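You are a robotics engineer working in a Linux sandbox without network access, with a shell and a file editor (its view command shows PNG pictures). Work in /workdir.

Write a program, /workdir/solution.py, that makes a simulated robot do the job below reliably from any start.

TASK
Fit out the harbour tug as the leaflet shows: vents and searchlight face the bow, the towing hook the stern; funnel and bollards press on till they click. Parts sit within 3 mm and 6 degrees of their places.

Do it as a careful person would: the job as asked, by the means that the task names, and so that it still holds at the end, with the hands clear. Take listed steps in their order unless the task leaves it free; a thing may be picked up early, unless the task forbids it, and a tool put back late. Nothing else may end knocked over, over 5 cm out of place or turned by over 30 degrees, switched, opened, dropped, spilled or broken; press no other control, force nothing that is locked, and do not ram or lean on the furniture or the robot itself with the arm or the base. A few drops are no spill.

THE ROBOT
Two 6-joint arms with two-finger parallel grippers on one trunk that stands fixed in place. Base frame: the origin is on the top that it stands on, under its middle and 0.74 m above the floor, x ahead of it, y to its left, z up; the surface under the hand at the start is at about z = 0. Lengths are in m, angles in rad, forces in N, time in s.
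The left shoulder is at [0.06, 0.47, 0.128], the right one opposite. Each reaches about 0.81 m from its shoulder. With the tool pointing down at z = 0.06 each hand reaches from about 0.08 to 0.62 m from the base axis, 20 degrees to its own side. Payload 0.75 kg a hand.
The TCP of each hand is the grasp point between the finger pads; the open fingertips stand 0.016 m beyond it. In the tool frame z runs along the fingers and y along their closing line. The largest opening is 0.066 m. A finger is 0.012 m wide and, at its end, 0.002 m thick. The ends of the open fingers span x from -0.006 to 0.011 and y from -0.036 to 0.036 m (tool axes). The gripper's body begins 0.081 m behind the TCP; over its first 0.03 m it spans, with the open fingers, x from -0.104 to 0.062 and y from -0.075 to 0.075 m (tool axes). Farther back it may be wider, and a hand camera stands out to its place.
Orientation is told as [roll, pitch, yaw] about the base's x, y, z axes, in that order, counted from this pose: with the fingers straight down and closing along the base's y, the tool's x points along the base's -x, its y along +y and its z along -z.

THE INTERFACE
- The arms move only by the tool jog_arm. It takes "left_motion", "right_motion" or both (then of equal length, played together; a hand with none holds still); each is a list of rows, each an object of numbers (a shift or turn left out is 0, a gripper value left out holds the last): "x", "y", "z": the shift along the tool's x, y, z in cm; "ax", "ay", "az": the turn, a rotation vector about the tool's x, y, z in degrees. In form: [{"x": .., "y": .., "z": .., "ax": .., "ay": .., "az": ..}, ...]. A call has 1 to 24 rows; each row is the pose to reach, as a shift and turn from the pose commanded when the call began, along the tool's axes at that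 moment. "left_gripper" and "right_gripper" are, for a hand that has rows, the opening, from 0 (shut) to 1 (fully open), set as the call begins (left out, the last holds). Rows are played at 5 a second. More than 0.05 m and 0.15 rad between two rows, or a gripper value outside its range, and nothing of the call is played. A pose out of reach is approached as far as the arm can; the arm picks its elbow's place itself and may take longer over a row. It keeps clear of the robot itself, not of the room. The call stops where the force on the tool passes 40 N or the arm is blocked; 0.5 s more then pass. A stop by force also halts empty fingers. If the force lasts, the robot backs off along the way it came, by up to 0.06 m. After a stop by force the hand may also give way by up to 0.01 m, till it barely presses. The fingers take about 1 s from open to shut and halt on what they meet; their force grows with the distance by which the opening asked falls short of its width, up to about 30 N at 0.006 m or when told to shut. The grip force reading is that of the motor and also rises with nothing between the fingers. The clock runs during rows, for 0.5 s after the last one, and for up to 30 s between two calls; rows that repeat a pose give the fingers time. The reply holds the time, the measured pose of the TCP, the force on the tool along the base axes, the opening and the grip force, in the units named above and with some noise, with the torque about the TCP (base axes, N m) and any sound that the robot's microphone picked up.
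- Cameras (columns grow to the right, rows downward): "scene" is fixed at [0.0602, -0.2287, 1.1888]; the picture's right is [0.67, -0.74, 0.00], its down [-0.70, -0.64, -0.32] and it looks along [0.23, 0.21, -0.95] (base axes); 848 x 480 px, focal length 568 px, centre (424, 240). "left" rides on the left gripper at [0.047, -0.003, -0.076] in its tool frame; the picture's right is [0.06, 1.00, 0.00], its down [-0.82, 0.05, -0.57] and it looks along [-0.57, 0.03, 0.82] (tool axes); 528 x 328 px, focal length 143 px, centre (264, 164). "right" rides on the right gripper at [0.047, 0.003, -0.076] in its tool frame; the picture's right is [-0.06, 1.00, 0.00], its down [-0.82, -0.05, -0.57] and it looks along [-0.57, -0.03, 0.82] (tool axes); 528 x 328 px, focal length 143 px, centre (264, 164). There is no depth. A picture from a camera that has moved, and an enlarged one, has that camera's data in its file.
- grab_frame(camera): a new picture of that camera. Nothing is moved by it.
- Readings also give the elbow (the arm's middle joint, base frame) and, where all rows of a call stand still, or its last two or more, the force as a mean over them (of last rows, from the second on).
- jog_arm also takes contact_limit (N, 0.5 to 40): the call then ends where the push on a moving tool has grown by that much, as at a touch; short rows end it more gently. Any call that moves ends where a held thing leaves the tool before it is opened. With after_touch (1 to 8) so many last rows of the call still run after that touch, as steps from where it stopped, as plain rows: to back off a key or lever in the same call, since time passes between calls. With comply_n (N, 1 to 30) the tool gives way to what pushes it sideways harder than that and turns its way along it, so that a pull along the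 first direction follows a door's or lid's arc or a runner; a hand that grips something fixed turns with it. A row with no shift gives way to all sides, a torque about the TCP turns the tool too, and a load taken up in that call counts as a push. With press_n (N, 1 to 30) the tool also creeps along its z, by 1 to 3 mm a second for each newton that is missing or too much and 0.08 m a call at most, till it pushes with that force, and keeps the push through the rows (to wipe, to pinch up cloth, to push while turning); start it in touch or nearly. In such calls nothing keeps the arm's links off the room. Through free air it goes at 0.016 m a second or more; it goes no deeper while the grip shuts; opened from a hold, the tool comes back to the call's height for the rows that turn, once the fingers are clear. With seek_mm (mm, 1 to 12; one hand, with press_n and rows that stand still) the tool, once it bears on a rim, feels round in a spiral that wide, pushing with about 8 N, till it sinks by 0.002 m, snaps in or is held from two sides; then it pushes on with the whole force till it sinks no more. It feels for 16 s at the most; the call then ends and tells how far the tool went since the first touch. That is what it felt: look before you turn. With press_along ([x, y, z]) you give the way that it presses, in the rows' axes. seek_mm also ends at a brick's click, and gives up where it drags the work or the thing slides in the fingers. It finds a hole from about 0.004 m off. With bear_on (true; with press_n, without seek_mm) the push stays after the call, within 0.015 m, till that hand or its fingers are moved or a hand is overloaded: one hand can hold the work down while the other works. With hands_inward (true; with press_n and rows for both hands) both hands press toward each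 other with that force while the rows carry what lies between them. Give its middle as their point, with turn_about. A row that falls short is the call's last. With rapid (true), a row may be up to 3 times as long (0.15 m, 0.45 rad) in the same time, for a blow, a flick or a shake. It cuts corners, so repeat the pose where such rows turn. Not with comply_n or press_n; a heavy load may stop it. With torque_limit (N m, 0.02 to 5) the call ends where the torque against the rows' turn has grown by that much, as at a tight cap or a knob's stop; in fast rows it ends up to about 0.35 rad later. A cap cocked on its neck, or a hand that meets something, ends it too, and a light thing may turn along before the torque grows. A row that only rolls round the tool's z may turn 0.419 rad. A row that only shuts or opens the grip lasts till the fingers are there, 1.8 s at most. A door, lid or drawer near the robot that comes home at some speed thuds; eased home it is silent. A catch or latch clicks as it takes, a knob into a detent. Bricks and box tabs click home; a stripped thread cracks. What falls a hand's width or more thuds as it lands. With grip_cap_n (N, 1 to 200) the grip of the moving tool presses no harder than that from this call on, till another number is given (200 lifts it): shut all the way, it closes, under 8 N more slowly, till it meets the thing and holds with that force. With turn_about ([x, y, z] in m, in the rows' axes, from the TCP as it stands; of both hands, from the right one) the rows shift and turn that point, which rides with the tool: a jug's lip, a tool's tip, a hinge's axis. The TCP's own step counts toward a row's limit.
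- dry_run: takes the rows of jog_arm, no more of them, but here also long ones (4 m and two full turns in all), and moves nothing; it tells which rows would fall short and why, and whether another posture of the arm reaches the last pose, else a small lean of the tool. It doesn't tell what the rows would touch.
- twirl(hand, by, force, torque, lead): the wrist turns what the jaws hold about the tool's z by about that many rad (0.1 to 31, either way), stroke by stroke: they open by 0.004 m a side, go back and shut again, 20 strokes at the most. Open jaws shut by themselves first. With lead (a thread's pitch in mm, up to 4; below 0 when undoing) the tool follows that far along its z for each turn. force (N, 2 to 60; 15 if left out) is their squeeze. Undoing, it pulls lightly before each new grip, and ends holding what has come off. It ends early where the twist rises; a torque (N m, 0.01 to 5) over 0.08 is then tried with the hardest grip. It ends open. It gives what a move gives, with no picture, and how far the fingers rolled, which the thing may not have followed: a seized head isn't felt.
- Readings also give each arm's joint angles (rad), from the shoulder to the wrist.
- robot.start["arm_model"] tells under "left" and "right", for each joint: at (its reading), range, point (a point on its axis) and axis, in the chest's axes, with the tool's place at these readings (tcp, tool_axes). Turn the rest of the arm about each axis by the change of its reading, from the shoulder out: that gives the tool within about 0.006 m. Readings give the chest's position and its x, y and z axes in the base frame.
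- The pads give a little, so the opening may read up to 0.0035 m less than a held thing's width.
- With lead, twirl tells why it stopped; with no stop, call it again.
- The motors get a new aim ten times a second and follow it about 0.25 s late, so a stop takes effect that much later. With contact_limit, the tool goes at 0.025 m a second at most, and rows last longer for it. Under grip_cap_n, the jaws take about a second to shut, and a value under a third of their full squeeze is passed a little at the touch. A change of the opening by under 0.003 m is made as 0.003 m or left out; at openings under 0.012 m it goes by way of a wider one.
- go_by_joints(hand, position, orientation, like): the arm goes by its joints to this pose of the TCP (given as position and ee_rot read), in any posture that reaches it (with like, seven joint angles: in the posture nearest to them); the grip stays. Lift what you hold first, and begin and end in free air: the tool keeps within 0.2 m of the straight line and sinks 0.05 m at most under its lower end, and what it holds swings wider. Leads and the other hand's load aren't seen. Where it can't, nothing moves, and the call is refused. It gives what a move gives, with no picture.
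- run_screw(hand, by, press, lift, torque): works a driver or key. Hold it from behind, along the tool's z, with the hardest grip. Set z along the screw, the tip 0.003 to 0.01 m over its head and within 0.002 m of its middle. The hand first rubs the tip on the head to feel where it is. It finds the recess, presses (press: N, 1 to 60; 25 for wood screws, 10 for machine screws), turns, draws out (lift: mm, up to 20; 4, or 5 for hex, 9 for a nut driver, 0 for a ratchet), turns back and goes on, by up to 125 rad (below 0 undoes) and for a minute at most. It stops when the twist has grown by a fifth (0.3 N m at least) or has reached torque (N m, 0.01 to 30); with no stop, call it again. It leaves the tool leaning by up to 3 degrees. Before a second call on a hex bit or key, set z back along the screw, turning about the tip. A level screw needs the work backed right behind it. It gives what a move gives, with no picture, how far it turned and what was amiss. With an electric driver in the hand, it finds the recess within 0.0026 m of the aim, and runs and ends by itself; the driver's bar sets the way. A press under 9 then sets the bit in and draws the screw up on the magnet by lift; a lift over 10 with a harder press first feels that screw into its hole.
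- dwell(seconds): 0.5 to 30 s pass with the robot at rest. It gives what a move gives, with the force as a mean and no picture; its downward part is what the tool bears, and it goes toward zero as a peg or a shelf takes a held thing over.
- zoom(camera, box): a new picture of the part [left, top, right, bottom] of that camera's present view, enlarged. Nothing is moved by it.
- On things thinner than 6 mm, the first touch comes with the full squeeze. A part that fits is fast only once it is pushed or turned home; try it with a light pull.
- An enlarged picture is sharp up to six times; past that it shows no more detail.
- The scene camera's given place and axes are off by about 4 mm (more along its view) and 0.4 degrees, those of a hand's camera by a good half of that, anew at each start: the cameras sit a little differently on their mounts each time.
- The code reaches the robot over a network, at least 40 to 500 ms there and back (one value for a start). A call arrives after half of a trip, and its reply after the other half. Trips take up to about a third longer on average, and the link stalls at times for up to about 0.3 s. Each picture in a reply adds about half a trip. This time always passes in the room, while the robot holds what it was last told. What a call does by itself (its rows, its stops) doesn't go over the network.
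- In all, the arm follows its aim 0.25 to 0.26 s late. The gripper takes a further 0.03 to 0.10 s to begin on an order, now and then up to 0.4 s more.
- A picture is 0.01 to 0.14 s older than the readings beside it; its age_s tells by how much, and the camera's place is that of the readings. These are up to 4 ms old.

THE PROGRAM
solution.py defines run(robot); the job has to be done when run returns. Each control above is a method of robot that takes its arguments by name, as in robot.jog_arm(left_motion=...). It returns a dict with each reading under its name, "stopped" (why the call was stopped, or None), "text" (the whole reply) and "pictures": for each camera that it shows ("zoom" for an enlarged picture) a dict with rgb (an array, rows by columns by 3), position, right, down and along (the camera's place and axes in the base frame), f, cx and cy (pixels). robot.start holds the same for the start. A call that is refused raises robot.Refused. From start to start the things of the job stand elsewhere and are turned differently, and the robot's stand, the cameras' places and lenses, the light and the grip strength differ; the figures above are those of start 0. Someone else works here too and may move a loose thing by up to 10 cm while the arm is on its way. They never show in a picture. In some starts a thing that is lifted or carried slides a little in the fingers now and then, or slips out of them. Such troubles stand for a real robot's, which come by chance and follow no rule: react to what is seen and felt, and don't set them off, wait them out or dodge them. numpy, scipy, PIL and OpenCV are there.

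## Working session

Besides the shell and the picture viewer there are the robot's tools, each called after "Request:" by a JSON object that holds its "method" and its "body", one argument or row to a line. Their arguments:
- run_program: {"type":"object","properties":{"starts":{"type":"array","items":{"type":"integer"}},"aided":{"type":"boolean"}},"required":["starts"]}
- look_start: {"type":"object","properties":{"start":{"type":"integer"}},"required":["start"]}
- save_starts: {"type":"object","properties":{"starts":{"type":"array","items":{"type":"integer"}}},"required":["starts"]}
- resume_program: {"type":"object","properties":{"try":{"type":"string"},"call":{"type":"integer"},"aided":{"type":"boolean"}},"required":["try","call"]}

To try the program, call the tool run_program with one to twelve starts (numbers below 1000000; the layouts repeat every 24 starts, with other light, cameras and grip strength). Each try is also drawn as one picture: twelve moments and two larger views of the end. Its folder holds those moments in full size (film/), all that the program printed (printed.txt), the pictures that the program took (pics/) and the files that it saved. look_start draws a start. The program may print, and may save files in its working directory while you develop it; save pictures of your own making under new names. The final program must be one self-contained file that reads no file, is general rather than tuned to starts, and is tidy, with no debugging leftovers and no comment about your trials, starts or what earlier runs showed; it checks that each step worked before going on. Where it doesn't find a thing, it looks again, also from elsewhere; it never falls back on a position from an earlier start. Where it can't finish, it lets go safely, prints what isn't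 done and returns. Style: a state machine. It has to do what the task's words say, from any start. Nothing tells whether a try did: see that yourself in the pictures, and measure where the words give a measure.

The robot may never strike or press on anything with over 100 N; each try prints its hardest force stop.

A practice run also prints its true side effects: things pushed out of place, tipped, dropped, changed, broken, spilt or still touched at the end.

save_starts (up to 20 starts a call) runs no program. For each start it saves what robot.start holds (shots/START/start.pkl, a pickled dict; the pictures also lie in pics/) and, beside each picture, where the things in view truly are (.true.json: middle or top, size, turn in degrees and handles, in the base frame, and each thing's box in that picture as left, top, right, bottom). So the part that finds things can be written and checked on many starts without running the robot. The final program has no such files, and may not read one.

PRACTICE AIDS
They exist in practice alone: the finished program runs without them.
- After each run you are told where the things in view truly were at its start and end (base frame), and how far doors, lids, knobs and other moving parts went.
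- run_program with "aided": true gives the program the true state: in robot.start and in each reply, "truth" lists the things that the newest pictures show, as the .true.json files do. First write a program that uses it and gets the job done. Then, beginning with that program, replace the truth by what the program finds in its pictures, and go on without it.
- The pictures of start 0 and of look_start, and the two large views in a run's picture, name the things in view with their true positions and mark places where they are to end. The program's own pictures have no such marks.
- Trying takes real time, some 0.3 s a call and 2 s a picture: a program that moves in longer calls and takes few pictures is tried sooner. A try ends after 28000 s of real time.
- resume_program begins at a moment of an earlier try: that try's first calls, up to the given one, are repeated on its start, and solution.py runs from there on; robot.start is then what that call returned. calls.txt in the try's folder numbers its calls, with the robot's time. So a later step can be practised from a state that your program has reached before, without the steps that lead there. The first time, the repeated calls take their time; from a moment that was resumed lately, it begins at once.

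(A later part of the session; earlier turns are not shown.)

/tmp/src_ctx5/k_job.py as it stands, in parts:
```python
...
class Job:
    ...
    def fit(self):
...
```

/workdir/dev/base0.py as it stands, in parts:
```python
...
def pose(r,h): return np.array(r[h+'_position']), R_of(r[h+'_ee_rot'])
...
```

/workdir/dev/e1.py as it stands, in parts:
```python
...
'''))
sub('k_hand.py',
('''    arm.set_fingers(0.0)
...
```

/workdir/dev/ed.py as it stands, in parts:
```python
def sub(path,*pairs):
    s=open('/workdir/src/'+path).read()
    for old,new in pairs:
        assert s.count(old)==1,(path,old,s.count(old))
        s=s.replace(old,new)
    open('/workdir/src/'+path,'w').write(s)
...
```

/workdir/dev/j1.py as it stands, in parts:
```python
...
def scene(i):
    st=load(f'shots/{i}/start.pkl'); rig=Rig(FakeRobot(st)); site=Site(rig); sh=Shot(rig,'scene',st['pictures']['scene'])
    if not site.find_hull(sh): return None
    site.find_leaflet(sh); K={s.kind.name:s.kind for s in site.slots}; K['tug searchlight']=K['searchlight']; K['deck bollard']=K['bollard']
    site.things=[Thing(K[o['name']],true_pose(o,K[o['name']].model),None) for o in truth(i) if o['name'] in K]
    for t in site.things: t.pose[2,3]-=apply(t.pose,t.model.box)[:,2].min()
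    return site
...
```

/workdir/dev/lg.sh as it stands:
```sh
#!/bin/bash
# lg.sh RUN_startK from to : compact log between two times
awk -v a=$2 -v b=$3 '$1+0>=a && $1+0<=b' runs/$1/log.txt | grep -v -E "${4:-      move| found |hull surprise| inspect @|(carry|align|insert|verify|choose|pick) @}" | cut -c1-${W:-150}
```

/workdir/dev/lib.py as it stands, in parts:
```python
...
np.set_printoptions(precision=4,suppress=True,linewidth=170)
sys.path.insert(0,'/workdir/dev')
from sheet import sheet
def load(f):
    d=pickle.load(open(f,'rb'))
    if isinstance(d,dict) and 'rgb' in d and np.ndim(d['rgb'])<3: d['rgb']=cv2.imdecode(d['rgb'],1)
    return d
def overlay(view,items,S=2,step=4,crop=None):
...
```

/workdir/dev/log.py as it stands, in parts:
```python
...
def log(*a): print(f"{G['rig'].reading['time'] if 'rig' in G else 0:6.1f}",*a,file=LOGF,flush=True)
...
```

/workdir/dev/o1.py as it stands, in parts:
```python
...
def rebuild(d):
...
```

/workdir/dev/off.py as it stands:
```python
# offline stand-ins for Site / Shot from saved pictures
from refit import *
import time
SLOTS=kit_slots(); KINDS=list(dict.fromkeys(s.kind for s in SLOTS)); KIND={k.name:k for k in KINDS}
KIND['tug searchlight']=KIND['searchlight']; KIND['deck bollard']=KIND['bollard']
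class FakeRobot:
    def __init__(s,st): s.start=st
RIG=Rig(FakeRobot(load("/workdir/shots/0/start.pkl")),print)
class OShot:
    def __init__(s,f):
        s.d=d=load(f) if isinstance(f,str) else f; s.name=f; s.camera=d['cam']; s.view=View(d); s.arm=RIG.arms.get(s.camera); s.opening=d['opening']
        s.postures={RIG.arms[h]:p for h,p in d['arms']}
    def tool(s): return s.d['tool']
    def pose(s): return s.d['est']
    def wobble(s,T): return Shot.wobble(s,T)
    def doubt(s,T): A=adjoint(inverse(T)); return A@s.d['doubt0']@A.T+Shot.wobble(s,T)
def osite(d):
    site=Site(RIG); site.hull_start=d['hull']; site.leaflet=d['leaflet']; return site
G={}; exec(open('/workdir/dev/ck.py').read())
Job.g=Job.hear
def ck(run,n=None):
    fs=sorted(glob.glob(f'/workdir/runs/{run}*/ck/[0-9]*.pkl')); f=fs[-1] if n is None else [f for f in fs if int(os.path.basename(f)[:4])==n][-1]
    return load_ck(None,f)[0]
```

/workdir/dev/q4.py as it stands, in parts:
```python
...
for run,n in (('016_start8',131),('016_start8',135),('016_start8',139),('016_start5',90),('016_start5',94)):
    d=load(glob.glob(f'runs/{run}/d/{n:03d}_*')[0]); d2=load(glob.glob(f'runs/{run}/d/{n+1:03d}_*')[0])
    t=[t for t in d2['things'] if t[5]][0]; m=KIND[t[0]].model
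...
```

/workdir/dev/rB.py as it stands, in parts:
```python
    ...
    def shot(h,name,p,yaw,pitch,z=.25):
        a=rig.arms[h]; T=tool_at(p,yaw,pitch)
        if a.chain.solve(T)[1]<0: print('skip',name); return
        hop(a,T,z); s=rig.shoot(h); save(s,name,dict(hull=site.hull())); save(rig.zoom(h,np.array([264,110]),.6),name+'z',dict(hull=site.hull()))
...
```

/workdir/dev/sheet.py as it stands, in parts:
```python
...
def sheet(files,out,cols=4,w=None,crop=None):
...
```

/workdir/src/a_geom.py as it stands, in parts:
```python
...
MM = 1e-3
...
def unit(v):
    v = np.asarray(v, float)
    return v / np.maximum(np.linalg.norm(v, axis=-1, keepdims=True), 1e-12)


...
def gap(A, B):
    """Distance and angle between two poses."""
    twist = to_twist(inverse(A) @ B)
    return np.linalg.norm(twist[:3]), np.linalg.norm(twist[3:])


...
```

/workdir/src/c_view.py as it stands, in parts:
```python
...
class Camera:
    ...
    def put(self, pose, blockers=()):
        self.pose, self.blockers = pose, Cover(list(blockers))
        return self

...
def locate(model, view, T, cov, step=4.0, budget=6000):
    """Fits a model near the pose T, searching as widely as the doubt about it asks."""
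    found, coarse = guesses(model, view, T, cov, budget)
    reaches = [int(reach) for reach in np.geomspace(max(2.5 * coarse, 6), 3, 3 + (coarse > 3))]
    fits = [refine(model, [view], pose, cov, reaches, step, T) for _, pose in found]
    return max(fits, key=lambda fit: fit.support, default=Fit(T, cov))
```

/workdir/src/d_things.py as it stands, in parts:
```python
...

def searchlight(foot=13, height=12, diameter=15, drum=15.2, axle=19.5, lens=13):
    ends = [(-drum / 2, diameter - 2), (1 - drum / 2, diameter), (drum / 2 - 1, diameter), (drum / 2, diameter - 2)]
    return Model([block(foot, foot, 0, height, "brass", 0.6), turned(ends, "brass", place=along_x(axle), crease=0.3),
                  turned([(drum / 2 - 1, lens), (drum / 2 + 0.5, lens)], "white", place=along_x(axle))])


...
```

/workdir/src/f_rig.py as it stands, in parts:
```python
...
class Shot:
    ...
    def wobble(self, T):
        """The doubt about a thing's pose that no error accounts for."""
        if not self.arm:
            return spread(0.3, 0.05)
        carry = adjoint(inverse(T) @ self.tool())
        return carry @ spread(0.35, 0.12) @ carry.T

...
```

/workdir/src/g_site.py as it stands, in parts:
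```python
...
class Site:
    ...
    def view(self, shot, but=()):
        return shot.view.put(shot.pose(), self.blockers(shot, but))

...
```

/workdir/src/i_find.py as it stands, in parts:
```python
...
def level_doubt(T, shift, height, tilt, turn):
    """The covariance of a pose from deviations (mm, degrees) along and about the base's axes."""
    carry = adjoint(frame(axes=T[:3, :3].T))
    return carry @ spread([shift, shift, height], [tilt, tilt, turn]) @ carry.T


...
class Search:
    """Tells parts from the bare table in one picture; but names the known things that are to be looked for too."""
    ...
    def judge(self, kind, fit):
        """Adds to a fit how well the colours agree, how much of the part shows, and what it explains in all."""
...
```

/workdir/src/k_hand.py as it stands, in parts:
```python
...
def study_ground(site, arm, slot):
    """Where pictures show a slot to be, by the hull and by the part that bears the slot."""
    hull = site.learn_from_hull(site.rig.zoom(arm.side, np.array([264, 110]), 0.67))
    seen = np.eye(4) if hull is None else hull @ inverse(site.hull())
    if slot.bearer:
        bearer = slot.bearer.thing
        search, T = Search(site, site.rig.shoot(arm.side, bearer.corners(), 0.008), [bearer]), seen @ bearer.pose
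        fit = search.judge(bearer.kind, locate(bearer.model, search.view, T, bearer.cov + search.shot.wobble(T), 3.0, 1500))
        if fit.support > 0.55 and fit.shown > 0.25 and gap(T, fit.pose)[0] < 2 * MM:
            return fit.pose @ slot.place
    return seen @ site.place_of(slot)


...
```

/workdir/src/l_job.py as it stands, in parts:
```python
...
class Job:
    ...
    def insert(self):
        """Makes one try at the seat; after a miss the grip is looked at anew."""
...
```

```bash
cd /workdir && cat > dev/p5.py <<'EOF'
from o1 import *
ims=[]
for run,n in (('027_start44',259),('027_start44',262),('027_start46',271),('027_start46',274)):
    d=load(glob.glob(f'runs/{run}/d/{n:03d}_*')[0]); site,t=rebuild(d); slot=site.slots[d['slot']]; sh=OShot(d)
    s=Search(site,sh,[t]); T=d['seat']; fit=locate(t.model,s.view,T,level_doubt(T,1.2,.6,.5,2)+sh.wobble(T),3,2500)
    b=slot.bearer.thing; sb=OShot(load(glob.glob(f'runs/{run}/d/{n-1:03d}_*')[0])); s2=Search(site,sb,[b])
    fb=locate(b.model,s2.view,b.pose,level_doubt(b.pose,1.2,.4,.3,1)+sb.wobble(b.pose),3,1500)
    ims+=[overlay(s.view.put(sh.pose()),[(t.model,fit.pose),(b.model,fb.pose)],2,5)]
sheet(ims,'t1.png',2,800)
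EOF
python3 dev/p5.py; python3 - <<'EOF'
import json,glob
for f in glob.glob('/workdir/shots/0/pics/*scene.true.json')+glob.glob('/workdir/shots/1/pics/*scene.true.json'):
    d=json.load(open(f))
    for t in (d if isinstance(d,list) else d.get('things',d)):
        if any(w in str(t) for w in ('search','roof')): print(t)
EOF
```

```text
{'name': 'wheelhouse roof', 'centre': [0.331, -0.337, 0.01], 'size': [0.05, 0.054, 0.019], 'yaw': 64.0, 'tilt': 0, 'foot_top_z': [0.0, 0.019], 'box': [533, 340, 567, 373]}
{'name': 'tug searchlight', 'centre': [0.018, -0.122, 0.013], 'size': [0.015, 0.015, 0.027], 'yaw': -95.0, 'tilt': 0, 'foot_top_z': [0.0, 0.027], 'box': [363, 396, 373, 407]}
{'name': 'wheelhouse roof', 'centre': [0.179, -0.309, 0.01], 'size': [0.05, 0.054, 0.019], 'yaw': 26.0, 'tilt': 0, 'foot_top_z': [0.0, 0.019], 'box': [527, 299, 561, 331]}
{'name': 'tug searchlight', 'centre': [0.22, -0.022, 0.013], 'size': [0.015, 0.015, 0.027], 'yaw': 93.0, 'tilt': 0, 'foot_top_z': [0.0, 0.027], 'box': [400, 272, 408, 281]}
```

View /workdir/t1.png

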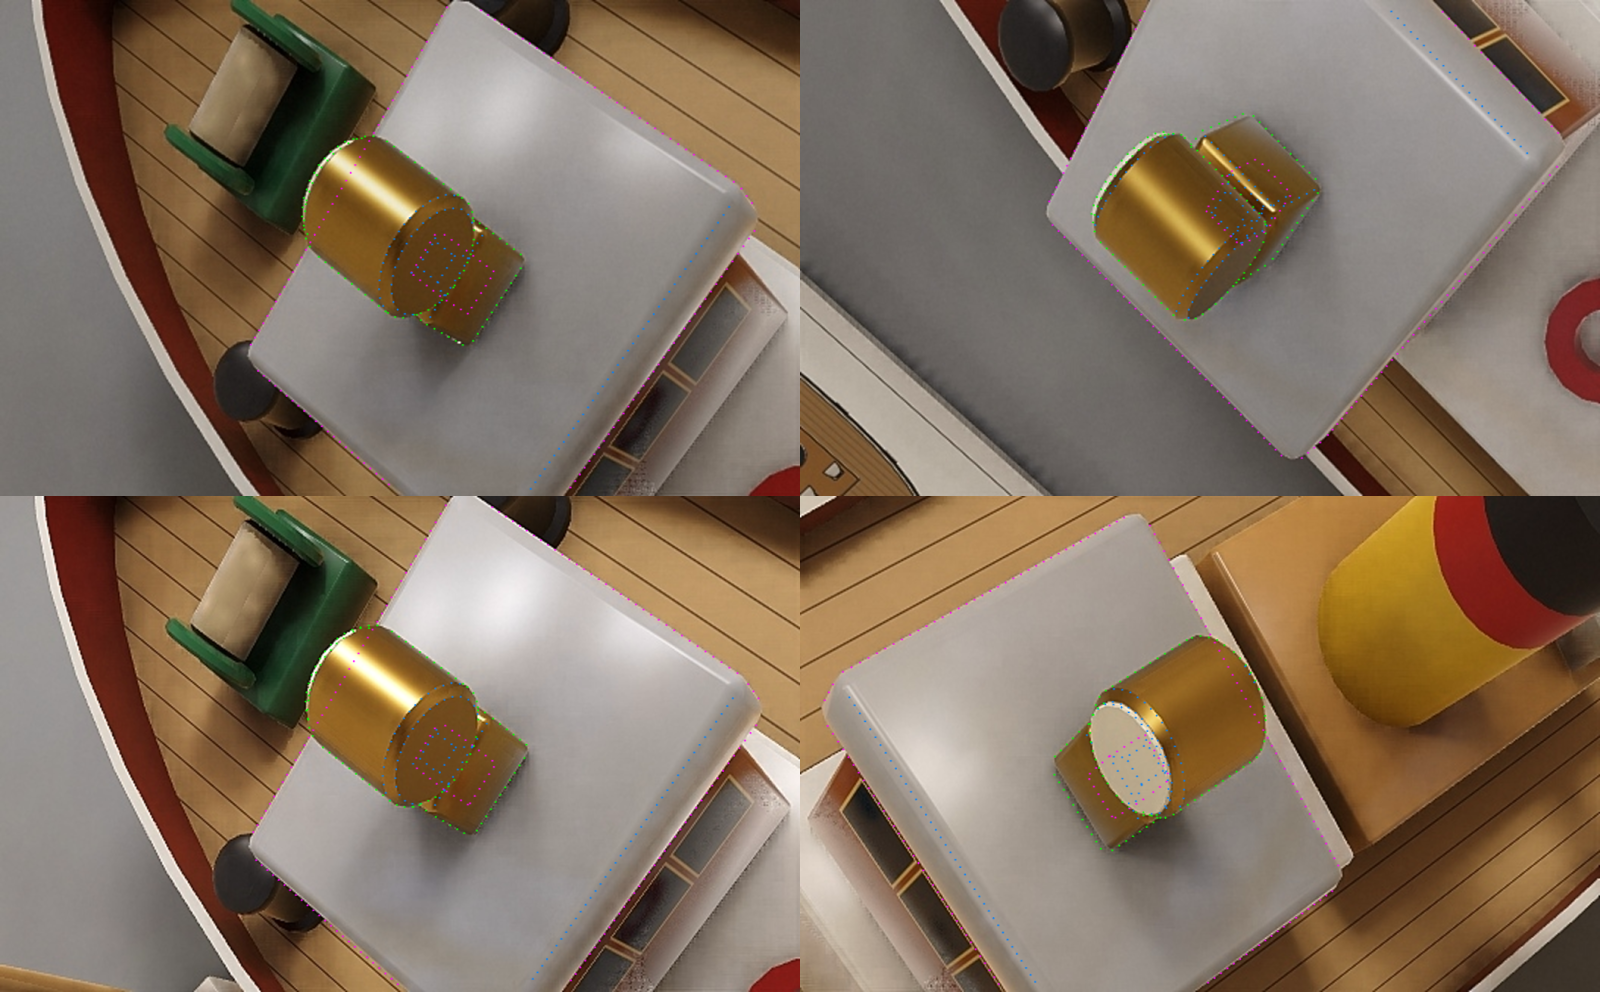

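```bash
cd /workdir && cat dev/refit2.py; grep -n "def stud" -A4 src/d_things.py; grep -n "def wheelhouse(" -A10 src/d_things.py; sed -n 100,213p src/c_view.py
```

```text
# refit2.py "RUNGLOB ..." kind-substring : refits a model's sizes from approach / in-hand / seated pictures of runs
from off import *
FUNC={'drive motor':drive_motor,'ballast weight':ballast_weight,'battery pack':battery_pack,'radio receiver':radio_receiver,'engine casing':engine_casing,'deckhouse':deckhouse,'bollard':bollard,'anchor winch':anchor_winch,'lifeboat':lifeboat,'towing post':towing_post,'cowl vent':cowl_vent,'funnel':funnel,'wheelhouse':wheelhouse,'wheelhouse roof':wheelhouse_roof,'searchlight':searchlight,'mast':mast}
def gather2(runs,name,most=60):
    m=KIND[name].model; fs=[]
    for r in runs.split():
        for run in sorted(glob.glob(f'runs/{r}*_start*' if 'start' not in r else f'runs/{r}')):
            txt=open(run+'/log.txt').read().split('\n'); cur=None; k=0
            for l in txt:
                w=l.split()
                if len(w)>3 and w[1]=='approach': cur=name if l.split(w[2])[1].strip().rsplit(' w',1)[0].startswith(name+' left') or l.split(w[2])[1].strip().startswith(name+' right') else None; k=0
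                if cur and len(w)>3 and any(x.startswith('#') for x in w[1:3]):
                    i=[j for j,x in enumerate(w[:3]) if x.startswith('#')][0]
                    if w[i+1] in('grip','seated') or w[i+1]=='confirm' and f'confirm {name} sup' in l:
                        k+=w[i+1]=='grip'
                        if w[i+1]!='grip' or k<3: fs+=glob.glob(f'{run}/d/{int(w[i][1:]):03d}_*.pkl')
    fs=sorted(set(fs)); obs=[]
    for f in fs[::len(fs)//most+1]:
        d=load(f); me=[t for t in d['things'] if t[5]]
        if not me or me[0][0]!=name: continue
        me=me[0]; v=dview(f,[x for t in d['things'] if not t[5] and t[4] is None for x in KIND[t[0]].model.placed(t[1])])
        if me[4] is not None: T=d['tool']@me[4]; cov=in_tool(me[4],(2,.3,2),(1,4,1)); how='hand'
        else: T=me[1]; cov=flat(T,2,.7,.4,3); how='seat' if me[3] is not None else 'table'
        r=locate(m,v,T,cov,3,3000)
        if r.support>.35 and r.count>40: obs.append(dict(views=[v],T=r.pose,prior=T,cov=cov,min=.3,how=how,sup=r.support))
    return obs
def stats(obs): return ' '.join(f"{h}:{sum(o['how']==h for o in obs)}x{np.round(np.percentile([o['sup'] for o in obs if o['how']==h] or [0],[10,50]),2)}" for h in('table','hand','seat'))
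if __name__=='__main__':
    ims=[]
    for name in FUNC:
        if not any(a==name or a in name.split()[-1] for a in sys.argv[2:]): continue
        F=FUNC[name]; p={k:float(v.default) for k,v in inspect.signature(F).parameters.items()}; b=lambda q:F(**q); obs=gather2(sys.argv[1],name)
        if not obs: continue
        print(name,'before',stats(obs)); p0=dict(p); free=[k for k in p if k not in os.environ.get('FIX','').split()]
        for reach in (7,5,3): p,sd=bundle(b,p,free,obs,2,reach,verbose=False,psig={k:.7 for k in p})
        print('   after',stats(obs),', '.join(f'{k}={v:.1f}'+(f'({v-p0[k]:+.1f})' if abs(v-p0[k])>.25 else '') for k,v in p.items())); m=b(p)
        obs.sort(key=lambda o:o['sup']); N=int(os.environ.get('N',6))
        ims+=[overlay(o['views'][0],[(m,o['T'])],1,5,(300,300)) for o in obs[::max(len(obs)//N,1)][:N]]
    sheet(ims,'t1.png',6,None if len(ims)<25 else 240)
15:def stud(length, width, bottom, height=8.0, x=0.0, y=0.0, colour="brass"):
16-    rings = [oblong(bottom + z, length - less, width - less, x, y)
17-             for z, less in ((0, 0), (height - 1.2, 0), (height, 2.4))]
18-    return Solid(rings, colour, crease=0.3)
19-
111:def wheelhouse(length=44, width=46, height=34, rounding=1.2, tenon_length=24, tenon_width=28, sill=14.3, lintel=27,
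112-               post=3.7):
113-    panes = [drawn_lines([rot_z(k * np.pi / 2) @ [across / 2, side * (along / 2 - post), z]
114-                          for side, z in ((1, sill), (1, lintel), (-1, lintel), (-1, sill))],
115-                         rot_z(k * np.pi / 2)[:, 0], crease=0.5)
116-             for k, (across, along) in enumerate([(length, width), (width, length)] * 2)]
117-    return Model([block(length, width, 0, height, "brown", rounding),
118-                  stud(tenon_length, tenon_width, height, 5, colour="wood")], panes)
119-
120-
121-def wheelhouse_roof(length=50, width=54, height=11, rounding=2):

    def look_up(self, layers, which, points):
        """Values of picture layers at points (x, y, z) of the camera's frame; 0 outside the picture."""
        x, y, z = points
        scale = np.float32(self.f) / np.maximum(z, 1e-3)
        column, row = ((flat * scale + np.float32(middle + 0.5)).astype(np.int32) for flat, middle in zip((x, y), self.centre))
        width, height = map(int, self.shape)
        inside = (column >= 0) & (column < width) & (row >= 0) & (row < height)
        return layers.take(np.int32(which) * (width * height) + row * width + column, mode="clip") * inside

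    def edge_scores(self, trace, moves, blur):
        """The support for a trace after each of the moves, which are given in the camera's frame."""
        points = np.float32(np.c_[apply(trace.local, trace.points), np.ones(len(trace.at))].T)
        moved = np.float32(moves[:, :3].swapaxes(0, 1)) @ points
        return self.look_up(self.edge_field(blur), trace.directions(), moved) @ trace.shares() / 100

    def jacobian(self, trace):
        """How the edge points move along their normals with a twist of the thing."""
        P = apply(trace.local, trace.points)
        pull = np.c_[trace.normal, -(trace.normal * P[:, :2]).sum(1) / P[:, 2]] * (self.f / P[:, 2:])
        pull = pull @ trace.local[:3, :3]
        return np.c_[pull, np.cross(trace.points, pull)]


class Trace:
    """Edge points of a model as one view shows them."""

    def __init__(self, points, at, normal, weight, tone, local):
        self.points, self.at, self.normal, self.weight, self.tone, self.local = points, at, normal, weight, tone, local

    def shares(self):
        return np.float32(self.weight / self.weight.sum())

    def directions(self):
        return np.rint(np.arctan2(self.normal[:, 1], self.normal[:, 0]) / (np.pi / 8)).astype(int) % 8


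class Fit:
    """A fitted pose with its covariance and the share of the outline that the picture bears out."""

    def __init__(self, pose, cov, support=0.0, count=0):
        self.pose, self.cov, self.support, self.count = pose, cov, support, count
        self.score = support


def camera_pose(picture):
    axes = np.array([picture["right"], picture["down"], picture["along"]]).T
    u, _, v = np.linalg.svd(axes)
    return frame(picture["position"], u @ v)


def refine(model, views, start, cov, reaches=(8, 4, 3), step=4.0, prior=None):
    """Draws a model's edges onto those of the pictures; cov is the doubt about the prior pose."""
    T, prior = start, start if prior is None else prior
    stiffness = np.linalg.inv(cov)
    fit = Fit(T, cov)
    for reach in reaches:
        traces = [(view, view.outline(model, T, step)) for view in views]
        traces = [(view, trace) for view, trace in traces if len(trace.at) > 3]
        if not traces:
            return Fit(T, cov)
        found = [view.crossings(trace, max(reach, 3)) for view, trace in traces]
        offset, strength = (np.concatenate(part) for part in zip(*found))
        J = np.concatenate([view.jacobian(trace) for view, trace in traces])
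        weight = np.concatenate([trace.weight for _, trace in traces])
        away, twist = to_twist(inverse(prior) @ T), np.zeros(6)
        for width in np.geomspace(reach / 2, max(reach / 5, 0.7), 6):
            likely = strength * np.exp(-0.5 * ((offset - (J @ twist)[:, None]) / width) ** 2)
            total = likely.sum(1)
            aim = (likely * offset).sum(1) / np.maximum(total, 1e-9)
            trust = weight * total / (total + 0.2) * min(1, step / 12) / width ** 2
            info = (J.T * trust) @ J
            twist = np.linalg.solve(info + stiffness, (J.T * trust) @ aim - stiffness @ away)
        T = T @ from_twist(twist)
        near = (strength * np.exp(-0.5 * ((offset - (J @ twist)[:, None]) / 1.2) ** 2)).max(1)
        fit = Fit(T, np.linalg.inv(info + stiffness), weight @ near / weight.sum(), len(weight))
    return fit


def guesses(model, view, T, cov, budget=6000, keep=3):
    """The poses, within the doubt about T, at which the model's edges meet most of the picture's."""
    trace = view.outline(model, T, 4.0)
    if len(trace.at) > 160:
        trace = view.outline(model, T, len(trace.at) / 35)
    if len(trace.at) < 8:
        return [], 0.0
    root = np.linalg.cholesky(cov)
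    pull = view.jacobian(trace) @ root
    power, ways = np.linalg.eigh(pull.T @ pull / len(pull))
    sways, ways = np.sqrt(np.maximum(power[:1:-1], 1e-9)), root @ ways[:, :1:-1]
    step = 2.0
    while np.prod(2 * (3 * sways // step) + 1) > 2 * budget:
        step *= 1.2
    grid = np.stack(np.meshgrid(*[np.arange(-(3 * s // step), 3 * s // step + 1) * step / s for s in sways]), -1)
    grid = grid.reshape(-1, len(sways))
    grid = grid[np.linalg.norm(grid, axis=1) < 3.3]
    twists = grid @ ways.T
    moves = frames(twists[:, :3], Rotation.from_rotvec(twists[:, 3:]).as_matrix())
    scores = view.edge_scores(trace, trace.local @ moves @ inverse(trace.local), 2 * int(0.8 * step + 0.5) + 1)
    scores = scores - 0.006 * (grid ** 2).sum(1)
    found = []
    while len(found) < keep and scores.max() > (0.8 * found[0][0] if found else -1):
        k = scores.argmax()
        found.append((scores[k], T @ moves[k]))
        scores[np.linalg.norm((grid - grid[k]) * sways, axis=1) < 2.5 * step] = -2
    return [(score, pose) for score, pose in found], step


def locate(model, view, T, cov, step=4.0, budget=6000):
    """Fits a model near the pose T, searching as widely as the doubt about it asks."""
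    found, coarse = guesses(model, view, T, cov, budget)
    reaches = [int(reach) for reach in np.geomspace(max(2.5 * coarse, 6), 3, 3 + (coarse > 3))]
    fits = [refine(model, [view], pose, cov, reaches, step, T) for _, pose in found]
    return max(fits, key=lambda fit: fit.support, default=Fit(T, cov))
```

```bash
cd /workdir && cat > dev/p6.py <<'EOF'
# bearer-fit policies
from o1 import *
import re
LAMP=searchlight(foot=12.9,diameter=14.85,drum=15.05,lens=12.9)
def one(run):
    out=[]; greys={}
    L=open(run+'/log.txt').read().split('\n')
    for i,l in enumerate(L):
        m=re.search(r'#(\d+) seated (\w+) (searchlight|wheelhouse roof|wheelhouse|cowl vent|funnel) sup',l)
        if not m: continue
        n=int(m[1]); d=load(glob.glob(f'{run}/d/{n:03d}_*')[0]); site,t=rebuild(d); site.greys=greys; slot=site.slots[d['slot']]; sh=OShot(d)
        s=Search(site,sh,[t]); b=slot.bearer.thing; sb=OShot(load(glob.glob(f'{run}/d/{n-1:03d}_*')[0])); s2=Search(site,sb,[b])
        fb=[s2.judge(b.kind,locate(b.model,s2.view,b.pose,level_doubt(b.pose,*dd)+sb.wobble(b.pose),3,1500)) for dd in ((.45,.3,.3,.6),(.8,.35,.3,.8),(1.3,.4,.3,1))]
        T=d['seat']; fit=locate(LAMP if m[3]=='searchlight' else t.model,s.view,T,level_doubt(T,1.2,.6,.5,2)+sh.wobble(T),3,2500)
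        H=d['hull']; sight=unit(T[:3,3]-sh.pose()[:3,3])
        out.append((m[3],run[-11:],n,fit.support,[H[:3,:3].T@(fit.pose-f.pose@slot.place)[:3,3]*1e3 for f in fb],[f.support for f in fb],[f.shown for f in fb],[gap(f.pose,b.pose)[0]*1e3 for f in fb]))
    return out
if __name__=='__main__':
    runs=sum((sorted(glob.glob(f'/workdir/runs/{r}_*')) for r in sys.argv[1:]),[])
    R=sum(Pool(2).map(one,runs),[]); pickle.dump(R,open('/tmp/p6.pkl','wb'))
    np.set_printoptions(precision=2)
    for k in ('cowl vent','funnel','wheelhouse','wheelhouse roof','searchlight'):
        r=[x for x in R if x[0]==k and x[3]>.55]
        print(k,len(r),'sup',np.mean([x[3] for x in r]).round(3))
        for j in range(3):
            a=np.array([x[4][j] for x in r]); print('   ',j,'mean',a.mean(0),'sd',a.std(0),'max',np.abs(a).max(0),'bsup',np.percentile([x[5][j] for x in r],[5,50]),'shown',np.percentile([x[6][j] for x in r],[5,50]),'gap',np.percentile([x[7][j] for x in r],[50,90,100]))
EOF
time python3 dev/p6.py 026 027
```

```text
cowl vent 83 sup 0.703
    0 mean [-0.16 -0.19 -0.3 ] sd [0.37 0.37 0.46] max [1.03 1.   1.39] bsup [0.64 0.73] shown [0.33 0.55] gap [0.82 1.43 2.64]
    1 mean [-0.16 -0.19 -0.31] sd [0.36 0.37 0.45] max [1.04 0.92 1.4 ] bsup [0.64 0.73] shown [0.33 0.55] gap [0.88 1.45 2.7 ]
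    2 mean [-0.15 -0.19 -0.31] sd [0.36 0.37 0.46] max [1.06 0.88 1.4 ] bsup [0.64 0.73] shown [0.33 0.55] gap [0.91 1.49 2.74]
funnel 59 sup 0.857
    0 mean [0.04 0.14 0.07] sd [0.26 0.23 0.6 ] max [0.74 0.92 1.47] bsup [0.62 0.75] shown [0.35 0.47] gap [0.71 1.47 2.37]
    1 mean [0.05 0.13 0.07] sd [0.26 0.24 0.61] max [0.77 0.77 1.44] bsup [0.61 0.75] shown [0.35 0.48] gap [0.73 1.57 2.43]
    2 mean [0.04 0.14 0.06] sd [0.28 0.23 0.62] max [0.8  0.8  1.48] bsup [0.6  0.75] shown [0.35 0.48] gap [0.74 1.63 2.47]
wheelhouse 42 sup 0.712
    0 mean [ 0.05 -0.1  -0.33] sd [0.36 0.45 0.33] max [1.21 0.98 1.33] bsup [0.74 0.84] shown [0.25 0.38] gap [0.91 1.57 3.05]
    1 mean [ 0.05 -0.09 -0.34] sd [0.37 0.46 0.32] max [1.23 1.01 1.16] bsup [0.74 0.85] shown [0.25 0.38] gap [0.93 1.74 3.09]
    2 mean [ 0.04 -0.09 -0.34] sd [0.37 0.46 0.31] max [1.24 1.04 1.05] bsup [0.74 0.85] shown [0.25 0.38] gap [0.95 1.78 3.11]
wheelhouse roof 42 sup 0.786
    0 mean [-0.16 -0.01  0.07] sd [0.5  0.48 0.49] max [1.05 1.17 1.54] bsup [0.   0.77] shown [0.   0.29] gap [0.61 1.44 2.08]
    1 mean [-0.07 -0.01  0.07] sd [0.71 0.47 0.53] max [2.79 1.17 1.54] bsup [0.   0.77] shown [0.   0.29] gap [0.65 1.54 2.49]
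    2 mean [-0.02  0.07  0.05] sd [1.11 1.02 0.55] max [4.7  5.27 1.54] bsup [0.   0.78] shown [0.   0.29] gap [0.71 2.16 4.6 ]
searchlight 67 sup 0.729
    0 mean [ 0.47 -0.18 -0.58] sd [1.01 0.78 0.36] max [4.92 4.19 2.07] bsup [0.6  0.78] shown [0.72 0.77] gap [1.86 2.76 3.32]
    1 mean [ 0.28 -0.11 -0.55] sd [0.74 0.55 0.31] max [3.89 4.19 1.52] bsup [0.65 0.78] shown [0.72 0.77] gap [1.9  3.17 4.28]
    2 mean [ 0.19 -0.05 -0.52] sd [0.61 0.22 0.3 ] max [1.47 0.68 1.54] bsup [0.69 0.78] shown [0.72 0.77] gap [1.91 3.21 5.82]
real	0m55.782s
user	1m46.320s
sys	0m0.648s
```

```bash
cd /workdir && cat > dev/p7.py <<'EOF'
# bearer fits at align
from o1 import *
import re
def one(run):
    out=[]; greys={}
    L=open(run+'/log.txt').read().split('\n')
    for i,l in enumerate(L):
        if ' align @' not in l: continue
        m=re.search(r'#(\d+) grip',L[i+1])
        if not m or not any('ground' in x for x in L[i+2:i+4]): continue
        n=int(m[1])+2; f=glob.glob(f'{run}/d/{n:03d}_align*')
        if not f: continue
        d=load(f[0]); site,t=rebuild(d); site.greys=greys; slot=site.slots[d['slot']]
        if not slot.bearer: continue
        b=slot.bearer.thing; sb=OShot(d); s2=Search(site,sb,[b])
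        fb=[s2.judge(b.kind,locate(b.model,s2.view,b.pose,level_doubt(b.pose,*dd)+sb.wobble(b.pose),3,1500)) for dd in ((.45,.3,.3,.6),(1.3,.4,.3,1))]
        tr=[]
        for x in L[i+2:]:
            if ' align @' in x or 'verify @' in x: break
            if ' TRY ' in x: tr.append('True' in x)
        out.append((t.kind.name,run[-11:],n,[f.support for f in fb],fb[1].shown,[gap(f.pose,b.pose)[0]*1e3 for f in fb],gap(fb[0].pose,fb[1].pose)[0]*1e3,tr))
    return out
if __name__=='__main__':
    runs=sum((sorted(glob.glob(f'/workdir/runs/{r}_*')) for r in sys.argv[1:]),[])
    R=sum(Pool(2).map(one,runs),[])
    np.set_printoptions(precision=2)
    for k in ('cowl vent','funnel','wheelhouse','wheelhouse roof','searchlight'):
        r=[x for x in R if x[0]==k]; print(k,len(r),'shown',np.percentile([x[4] for x in r],[0,10,50]),'sup',np.percentile([x[3][1] for x in r],[0,10,50]),'gap',np.percentile([x[5][1] for x in r],[50,90,100]))
        for x in r:
            if x[6]>.6 or len(x[7])>3: print('    ',x[1],x[2],np.array(x[3]),f'sh{x[4]:.2f}',np.array(x[5]),f'd{x[6]:.1f}',len(x[7]),x[7][-1:])
    for x in pickle.load(open('/tmp/p6.pkl','rb')):
        if x[0]=='wheelhouse roof' and np.abs(x[4][2][:2]).max()>1.3: print(x[1:3],x[4][2],np.array(x[5]),np.array(x[6]),np.array(x[7]))
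EOF
time python3 dev/p7.py 026 027
```

```text
cowl vent 43 shown [0.27 0.34 0.51] sup [0.58 0.64 0.7 ] gap [0.7  1.36 2.08]
     027_start54 238 [0.58 0.58] sh0.34 [1.02 1.11] d0.1 4 [True]
funnel 21 shown [0.14 0.18 0.28] sup [0.62 0.68 0.79] gap [1.44 2.96 3.71]
     026_start14 235 [0.71 0.76] sh0.15 [0.63 1.44] d0.8 1 [True]
     026_start20 251 [0.74 0.85] sh0.14 [0.47 2.96] d3.3 1 [True]
     027_start37 272 [0.84 0.84] sh0.19 [0.76 0.83] d0.1 5 [True]
     027_start38 269 [0.83 0.84] sh0.20 [0.62 3.11] d2.8 1 [True]
     027_start44 217 [0.72 0.79] sh0.23 [1.08 2.81] d3.9 1 [True]
     027_start45 207 [0.75 0.79] sh0.25 [1.45 1.76] d0.6 1 [True]
     027_start51 227 [0.68 0.88] sh0.28 [0.14 3.71] d3.8 2 [True]
wheelhouse 21 shown [0.07 0.08 0.27] sup [0.67 0.83 0.95] gap [0.59 1.18 2.32]
wheelhouse roof 22 shown [0. 0. 0.] sup [0.   0.   0.45] gap [1.25 2.48 3.28]
     026_start17 265 [0. 0.] sh0.00 [1.25 2.5 ] d1.2 1 [True]
     027_start36 244 [0.49 0.48] sh0.00 [0.88 3.28] d2.9 1 [True]
     027_start45 234 [0.64 0.64] sh0.53 [2.23 2.35] d0.2 5 [True]
     027_start46 250 [0.44 0.58] sh0.02 [1.78 1.98] d0.3 4 [True]
     027_start47 286 [0.61 0.69] sh0.73 [2.17 2.49] d0.3 6 [False]
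     027_start47 295 [0.6  0.68] sh0.69 [1.92 2.32] d0.4 5 [True]
     027_start57 445 [0.49 0.61] sh0.14 [0.79 1.08] d0.6 1 [True]
searchlight 31 shown [0.39 0.39 0.57] sup [0.64 0.67 0.77] gap [1.55 2.43 3.23]
     026_start12 310 [0.74 0.74] sh0.91 [0.8  0.81] d0.0 6 [True]
     026_start17 276 [0.68 0.79] sh0.68 [1.36 2.5 ] d1.2 1 [True]
     026_start18 401 [0.82 0.82] sh0.87 [2.11 2.13] d0.1 4 [True]
     026_start21 242 [0.49 0.74] sh0.45 [0.77 3.23] d3.3 6 [True]
     026_start22 255 [0.76 0.76] sh0.47 [1.28 1.28] d0.0 5 [False]
     026_start22 263 [0.86 0.86] sh0.43 [1.55 1.55] d0.0 6 [False]
     026_start22 272 [0.87 0.87] sh0.41 [1.44 1.45] d0.0 6 [False]
     027_start37 311 [0.65 0.64] sh0.65 [1.35 1.  ] d0.8 1 [True]
     027_start46 278 [0.75 0.75] sh0.91 [2.42 2.43] d0.0 4 [True]
     027_start46 306 [0.83 0.83] sh0.54 [2.35 2.38] d0.0 6 [False]
     027_start46 315 [0.81 0.8 ] sh0.49 [2.12 2.33] d0.2 6 [False]
     027_start46 325 [0.78 0.79] sh0.50 [2.55 2.69] d0.2 6 [False]
('026_start16', 241) [ 1.67  5.27 -1.52] [0.58 0.41 0.78] [0.27 0.27 0.1 ] [0.87 1.17 4.6 ]
('027_start36', 248) [ 2.82 -0.36 -0.04] [0.49 0.   0.  ] [0. 0. 0.] [0.1  2.49 2.49]
('027_start45', 242) [ 4.7  -2.69 -0.09] [0.75 0.75 0.77] [0.1  0.1  0.08] [0.53 0.54 4.17]
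('027_start54', 288) [-2.6   0.51  0.02] [0. 0. 0.] [0. 0. 0.] [0.41 0.42 2.91]
real	0m20.157s
user	0m38.632s
sys	0m0.377s
```

```bash
cd /workdir && cat > /tmp/e12.py <<'EOF'
import sys; sys.path.insert(0,'/workdir/dev')
from ed import *
sub('k_hand.py',
("""        fit = search.judge(bearer.kind, locate(bearer.model, search.view, T, bearer.cov + search.shot.wobble(T), 3.0, 1500))
        if fit.support > 0.55 and fit.shown > 0.25 and gap(T, fit.pose)[0] < 2 * MM:
""","""        doubt = level_doubt(T, 1.3, 0.4, 0.3, 1) + search.shot.wobble(T)
        fit = search.judge(bearer.kind, locate(bearer.model, search.view, T, doubt, 3.0, 1500))
        if fit.support > 0.55 and fit.shown > 0.25 and gap(T, fit.pose)[0] < (1 + 6 * fit.shown) * MM:
"""))
sub('d_things.py',("def searchlight(foot=13, height=12, diameter=15, drum=15.2, axle=19.5, lens=13):","def searchlight(foot=12.85, height=12, diameter=14.8, drum=15, axle=19.5, lens=12.9):"))
EOF
python3 /tmp/e12.py; t=$(grep -m1 "approach.*searchl" runs/026_start22/log.txt | awk '{print $1}'); W=140 dev/lg.sh 026_start22 $t 2000 "      move| found |hull surprise| inspect @|(carry|align|insert|verify|choose|pick) @" | head -48
```

```text
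 964.2    ground [-0.8  0.3 -0.3 -0.   0.  -0.3]
 964.2    #246 seated True wheelhouse roof sup0.85 n264 tint0.83 sh1.00 s161 [-0.2  0.5  0.5 -0.1 -0.  -0. ]
 964.2 plan_move @680
 964.2 approach @680 searchlight right w16 [8d o14 c0.2 sk0|8d o14 c0.1] seat [  52. -302.   13.]
 972.8    #247 confirm searchlight sup0.74 n167 tint0.91 sh1.00 s105 [-1.8  3.2  0.6  0.1  0.  -2.1]
 980.4    grasp True searchlight w 13.9 of 15.7
 984.8    #248 grip sup0.78 n184 tint0.72 sh0.90 s62 [-1.4 -0.1 -1.6  1.3 -1.1  0.2] w 13.9
 984.8    ground [-0.7 -0.9  0.7 -0.1 -0.  -0.5]
 989.8    bear 2.5 left 2.5 at [-0.9  0.1  4.9  0.3 -0.4 -0.2]
 991.0    bear 7.0 left 4.7 at [-0.9 -0.1  4.8  0.9 -0.9 -0.1]
 991.0    #251 grip sup0.86 n165 tint0.78 sh0.91 s65 [-0.  -0.  -0.1  0.1 -7.2  0.5] w 13.9
 992.4    TRY searchlight False 1 [-4.  -1.3 11.5  0.9  6.6 -1. ] rise 12.4 lean 9
 992.4    #252 grip sup0.81 n192 tint0.78 sh0.91 s68 [ 0.1  0.  -0.1 -0.3  0.5 -0.4] w 13.9
 995.6    #253 grip sup0.82 n160 tint0.77 sh0.91 s57 [ 0.1  0.1 -0.1 -0.4 -5.7 -0.2] w 13.9
 995.6    ground [-0.9 -0.9 -0.1  0.1  0.2  0.1]
 998.9    bear 2.5 left 5.8 at [ 1.3  0.7  8.3  0.5 -0.7  0.1]
1000.0    TRY searchlight False 2 [ 1.3  1.5 13.1  0.7 -0.7  0.2] rise 13.3 lean 21
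1000.0    #256 grip sup0.80 n161 tint0.71 sh0.91 s53 [-0.2  0.   0.4 -0.1 -0.1 -0.1] w 13.9
1004.1    bear 2.5 left 4.9 at [-0.7 -0.   7.3  0.8 -0.6  0. ]
1005.0    TRY searchlight False 3 [-1.8 -1.7  7.9  0.4 -0.3  0. ] rise 8.0 lean 21
1005.0    #257 grip sup0.86 n157 tint0.75 sh0.90 s58 [-0.1 -0.   0.2  0.  -0.1  0.2] w 13.9
1009.3    bear 2.5 left 5.1 at [ 1.1  0.1  7.6  0.6 -0.4  0.2]
1010.3    TRY searchlight False 4 [ 1.2  1.6 14.7  0.8 -0.4  0.3] rise 14.8 lean 21
1010.3    #258 grip sup0.81 n162 tint0.73 sh0.91 s55 [ 0.1  0.  -0.2  0.   0.1 -0.2] w 13.9
1012.6    bear 2.5 left 4.7 at [ 0.2 -0.4  7.2  0.9 -0.4  0.1]
1013.5    TRY searchlight False 5 [-0.1 -1.  10.   0.7 -0.3  0.2] rise 10.1 lean 21
1013.5    #259 grip sup0.87 n159 tint0.72 sh0.90 s58 [-0.1 -0.   0.1 -0.  -0.1  0.1] w 13.9
1016.0    bear 2.5 left 4.9 at [ 1.2  2.1  7.4  0.3 -0.7 -0.2]
1017.1    TRY searchlight False 6 [ 0.9  2.  10.5  0.1 -0.6  0. ] rise 10.6 lean 21
1017.1    #260 grip sup0.85 n157 tint0.75 sh0.90 s57 [-0.1 -0.   0.1 -0.1 -0.   0.1] w 13.9
1020.2    #261 grip sup0.81 n160 tint0.77 sh0.90 s56 [ 0.2  0.  -0.2 -0.2  0.1 -0.1] w 13.9
1020.2    ground [ 1.3  0.7  0.4  0.1 -0.1  0.2]
1025.2    bear 2.5 left 4.8 at [ 0.4  0.1  7.2  0.6 -0.6  0.2]
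1026.3    TRY searchlight False 7 [ 0.1  0.4 13.8  0.7 -0.5  0.2] rise 13.9 lean 22
1026.3    #264 grip sup0.79 n163 tint0.71 sh0.91 s52 [ 0.  -0.  -0.2  0.1 -0.  -0.3] w 13.9
1028.6    bear 2.5 left 4.9 at [-0.2 -0.2  7.3  0.6 -0.4 -0. ]
1029.7    TRY searchlight False 8 [-0.3  1.  13.7  0.8 -0.4  0.2] rise 13.9 lean 21
1029.7    #265 grip sup0.82 n160 tint0.70 sh0.91 s53 [-0.1 -0.   0.1  0.1 -0.   0.2] w 13.9
1033.7    bear 2.5 left 4.6 at [ 0.1 -0.3  7.1  0.7 -0.5  0.1]
1034.8    TRY searchlight False 9 [-0.3  0.  11.1  0.7 -0.3  0.2] rise 11.2 lean 21
1034.8    #266 grip sup0.84 n159 tint0.73 sh0.91 s56 [ 0.  -0.  -0.1 -0.   0.   0.2] w 13.9
1039.1    bear 2.5 left 4.8 at [-0.5  2.8  7.2  0.4 -0.5  0.3]
1040.1    TRY searchlight False 10 [-1.1  2.5 13.3  0.3 -0.4  0.2] rise 13.4 lean 21
1040.1    #267 grip sup0.80 n159 tint0.69 sh0.91 s51 [-0.   0.   0.  -0.   0.  -0.1] w 13.9
1044.2    bear 2.5 left 4.8 at [-0.2 -1.   7.2  0.5 -0.2  0. ]
1045.2    TRY searchlight False 11 [ 0.8 -0.6 13.1  0.8 -0.1  0.1] rise 13.2 lean 21
1045.2    #268 grip sup0.76 n159 tint0.68 sh0.91 s48 [-0.1 -0.   0.   0.1 -0.1 -0. ] w 13.9
1047.5    bear 2.5 left 4.5 at [-0.7  1.7  7.   0.5 -0.7  0.1]
```

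```bash
cd /workdir && cat >> dev/o8.py <<'EOF'
for k,v in R.items():
    s=f'{k:16s}'
    for a,b in ((0,14),(14,22),(22,30),(30,45),(45,180)):
        t=[c for c in v if a<=c['ang']<b]; s+=f" | n{len(t):2d} {np.mean([c['tries'] for c in t] or [0]):.1f} x{sum(not c['ok'] for c in t)}"
    print(s)
print([(c['w'],round(c['ang']),round(c['z']),c['tries'],'' if c['ok'] else 'X') for c in sorted(R['searchlight'],key=lambda c:(c['w'],c['ang']))])
EOF
sed -i '/^print(\[(round(c\[.lean/d; /^for k,v in R.items(): t=np.array/d' dev/o8.py; python3 dev/o8.py 025 026 027 | tr -d "'"
```

```text
drive motor      | n10 3.9 x2 | n14 2.0 x1 | n 2 1.0 x0 | n12 2.2 x0 | n 1 1.0 x0
ballast weight   | n 3 1.0 x0 | n 8 1.0 x0 | n23 1.7 x1 | n 2 1.5 x0 | n 1 1.0 x0
battery pack     | n11 1.5 x0 | n 5 1.2 x0 | n19 1.9 x1 | n 1 1.0 x0 | n 1 1.0 x0
radio receiver   | n 3 1.0 x0 | n 8 1.2 x0 | n20 1.0 x0 | n 2 1.0 x0 | n 3 1.3 x0
engine casing    | n 0 0.0 x0 | n 4 1.0 x0 | n23 1.3 x0 | n 8 1.2 x0 | n 1 1.0 x0
deckhouse        | n 5 1.0 x0 | n 9 1.1 x0 | n21 1.1 x0 | n 1 1.0 x0 | n 0 0.0 x0
bollard          | n56 1.4 x0 | n42 2.5 x2 | n40 1.9 x2 | n 5 1.0 x0 | n 4 1.0 x0
anchor winch     | n 1 1.0 x0 | n 1 1.0 x0 | n29 1.3 x0 | n 3 1.3 x0 | n 1 1.0 x0
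lifeboat         | n 3 1.0 x0 | n 2 4.5 x0 | n30 1.5 x2 | n 1 1.0 x0 | n 0 0.0 x0
towing post      | n 5 3.4 x0 | n 3 1.0 x0 | n24 1.2 x0 | n 3 1.0 x0 | n 0 0.0 x0
cowl vent        | n11 1.3 x0 | n14 1.5 x0 | n27 1.4 x0 | n12 1.2 x0 | n 3 1.0 x0
funnel           | n18 1.8 x0 | n 2 1.5 x0 | n 2 1.0 x0 | n 4 1.2 x0 | n 7 1.1 x0
wheelhouse       | n 9 1.0 x0 | n 8 1.2 x0 | n16 1.0 x0 | n 0 0.0 x0 | n 0 0.0 x0
wheelhouse roof  | n12 1.4 x0 | n 3 3.3 x0 | n15 1.5 x0 | n 2 3.0 x0 | n 1 11.0 x0
searchlight      | n11 2.2 x1 | n11 4.6 x2 | n12 2.7 x1 | n 4 4.0 x0 | n 2 2.5 x0
mast             | n11 3.5 x8 | n 3 1.0 x0 | n27 1.1 x0 | n 1 2.0 x0 | n 1 5.0 x1
[(15, 11, 20, 1, ), (15, 11, 20, 1, ), (15, 11, 20, 8, ), (15, 11, 20, 6, ), (15, 11, 20, 1, ), (15, 11, 20, 2, ), (15, 12, 20, 1, ), (15, 18, 19, 7, ), (15, 18, 20, 1, ), (15, 18, 20, 1, ), (15, 19, 20, 1, ), (15, 19, 20, 1, ), (15, 19, 19, 1, ), (15, 19, 21, 18, X), (15, 19, 21, 1, ), (15, 26, 20, 1, ), (15, 26, 20, 2, ), (15, 26, 19, 1, ), (15, 26, 19, 2, ), (15, 26, 19, 1, ), (15, 26, 20, 18, X), (15, 27, 20, 1, ), (15, 27, 21, 2, ), (15, 27, 20, 1, ), (15, 27, 19, 1, ), (15, 27, 20, 1, ), (15, 27, 19, 1, ), (15, 34, 20, 4, ), (15, 41, 19, 6, ), (15, 41, 20, 5, ), (15, 49, 21, 4, ), (15, 49, 19, 1, ), (16, 3, 20, 1, ), (16, 3, 20, 1, ), (16, 3, 20, 1, ), (16, 11, 20, 1, X), (16, 18, 20, 1, ), (16, 19, 20, 1, ), (16, 19, 20, 18, X), (16, 41, 19, 1, )]
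```

```bash
cd /workdir && grep -H "TRY .* False 18 " runs/02[567]_*/log.txt | cut -c6-120; W=150 dev/lg.sh 027_start47 640 700 " found |hull surprise| inspect @|(carry|align|insert|verify|choose|pick) @" | head -70
```

```text
025_start30/log.txt: 306.5    TRY battery pack False 18 [-2.1 -0.   8.4  0.4 -0.2  0. ] rise 8.6 lean 1
025_start30/log.txt:1182.7    TRY searchlight False 18 [ 3.4 -1.1 12.7  0.9 -0.1  0. ] rise 12.8 lean 2
025_start32/log.txt: 238.6    TRY drive motor False 18 [-0.4 -1.   8.9 -0.2 -0.2 -0.2] rise 9.0 lean 19
026_start12/log.txt: 851.6    TRY bollard False 18 [ 1.5  0.1 11.5  0.6  0.2 -0.4] rise 11.6 lean 56
026_start22/log.txt:1082.6    TRY searchlight False 18 [-2.3 -2.9  9.4  0.4 -0.1  0.1] rise 9.5 lean 21
027_start38/log.txt: 637.8    TRY bollard False 18 [ 1.3  0.6 12.8  0.1 -0.4  0.4] rise 12.8 lean 44
027_start46/log.txt:1100.7    TRY searchlight False 18 [ 2.   3.  11.7  0.4 -0.3  0.3] rise 11.7 lean 10
027_start54/log.txt: 820.7    TRY bollard False 18 [-0.3 -2.9 11.5  0.   0.8 -0.1] rise 11.6 lean 64
 643.3       move [ 1.  -1.2 -0.2 -0.2 -0.2  0.1]  
 643.3    ground [ 1.1 -0.8 -0.1 -0.1 -0.2  0. ]
 645.7       move [ 0.2  1.2  0.6  0.2 -0.1 -0.2]  
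 647.1       move [-0.6 -0.3  1.4 -0.   0.   0.1]  
 649.2       move [ 2.9  0.3  1.   0.4 -0.3 -0.4] push 4 [-2.1, -3.5, 13.0]
 649.2    bear 4.0 left 1.0
 651.5       move [ 0.1 -0.5  0.5  0.2 -0.2 -0.1] push 9 [1.9, 2.4, 17.5]
 651.5    bear 9 left 0.5
 654.1       move [ 0.5 -0.2  0.4  0.1 -0.1 -0.2] push 13 [5.3, 6.8, 32.7]
 654.1    bear 13 left 0.4
 654.1 EVENT    click False bollard F 33
 655.7       move [-1.1  1.2 -6.9 -0.2  0.4  0.1]  
 657.4       move [ 0.2  0.8  0.4  0.2 -0.4 -0. ]  
 659.7    ground [-0.   0.2  0.2  0.1  0.  -0.1]
 659.7    #182 seated True bollard sup0.81 n119 tint0.12 sh1.00 s11 [-0.2  0.2 -0.1  0.5  0.  -0. ] v []
 659.7 press @401
 671.5       move [ 1.2  0.1  0.4  0.  -0.1 -0.3]  
 671.5    ground [ 0.   0.2  0.1  0.  -0.  -0.1]
 674.1       move [-0.4  0.2 -0.1  0.3 -0.1 -0.1]  
 675.7       move [ 0.3  0.8  2.2  0.1 -0.2  0.2] push 4 [-4.9, -6.2, 11.1]
 675.7    bear 4.0 left 2.2
 678.0       move [-0.3  0.3  0.3  0.   0.2 -0.1] push 9 [1.4, 3.2, 18.7]
 678.0    bear 9 left 0.3
 680.8       move [-2.2 -0.8  0.  -0.5  0.5  0.3] push 13 [-5.3, -5.7, 17.9]
 680.8    bear 13 left 0.0
 683.8       move [-2.3 -1.7  0.3 -0.3  0.3 -0.2] push 17 [-3.3, -3.0, 23.3]
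 683.8    bear 17 left 0.3
 686.8    HEAR True press
 686.8    STOP jog_arm stopped in row 11 (right hand): the force on the tool passed its limit at 40 N (the readings are from after the stop); the comm
 686.8    TEXT heard: snap
 686.8       move [-0.2  1.1  1.1  0.1  0.2  0.1] push 21 [4.1, 6.9, 3.0]
 686.8 EVENT TROUBLE press bollard stopped in row 11 (right hand): the force on the tool passed its limit at 40 N (the readings are from after the sto
 686.8 recover @411
 691.2    ground [-0.1  0.1  0.1  0.   0.  -0. ]
 691.2    #185 seated True bollard sup0.83 n55 tint0.25 sh0.70 s15 [ 0.1 -0.  -0.2 -0.1  0.   0.2] v []
 691.2 plan_move @416
 691.2 approach @416 bollard left w22 [7d o14 c0.2 sk0|7d o14 c0.2] stage [262. 224.   7.]
```

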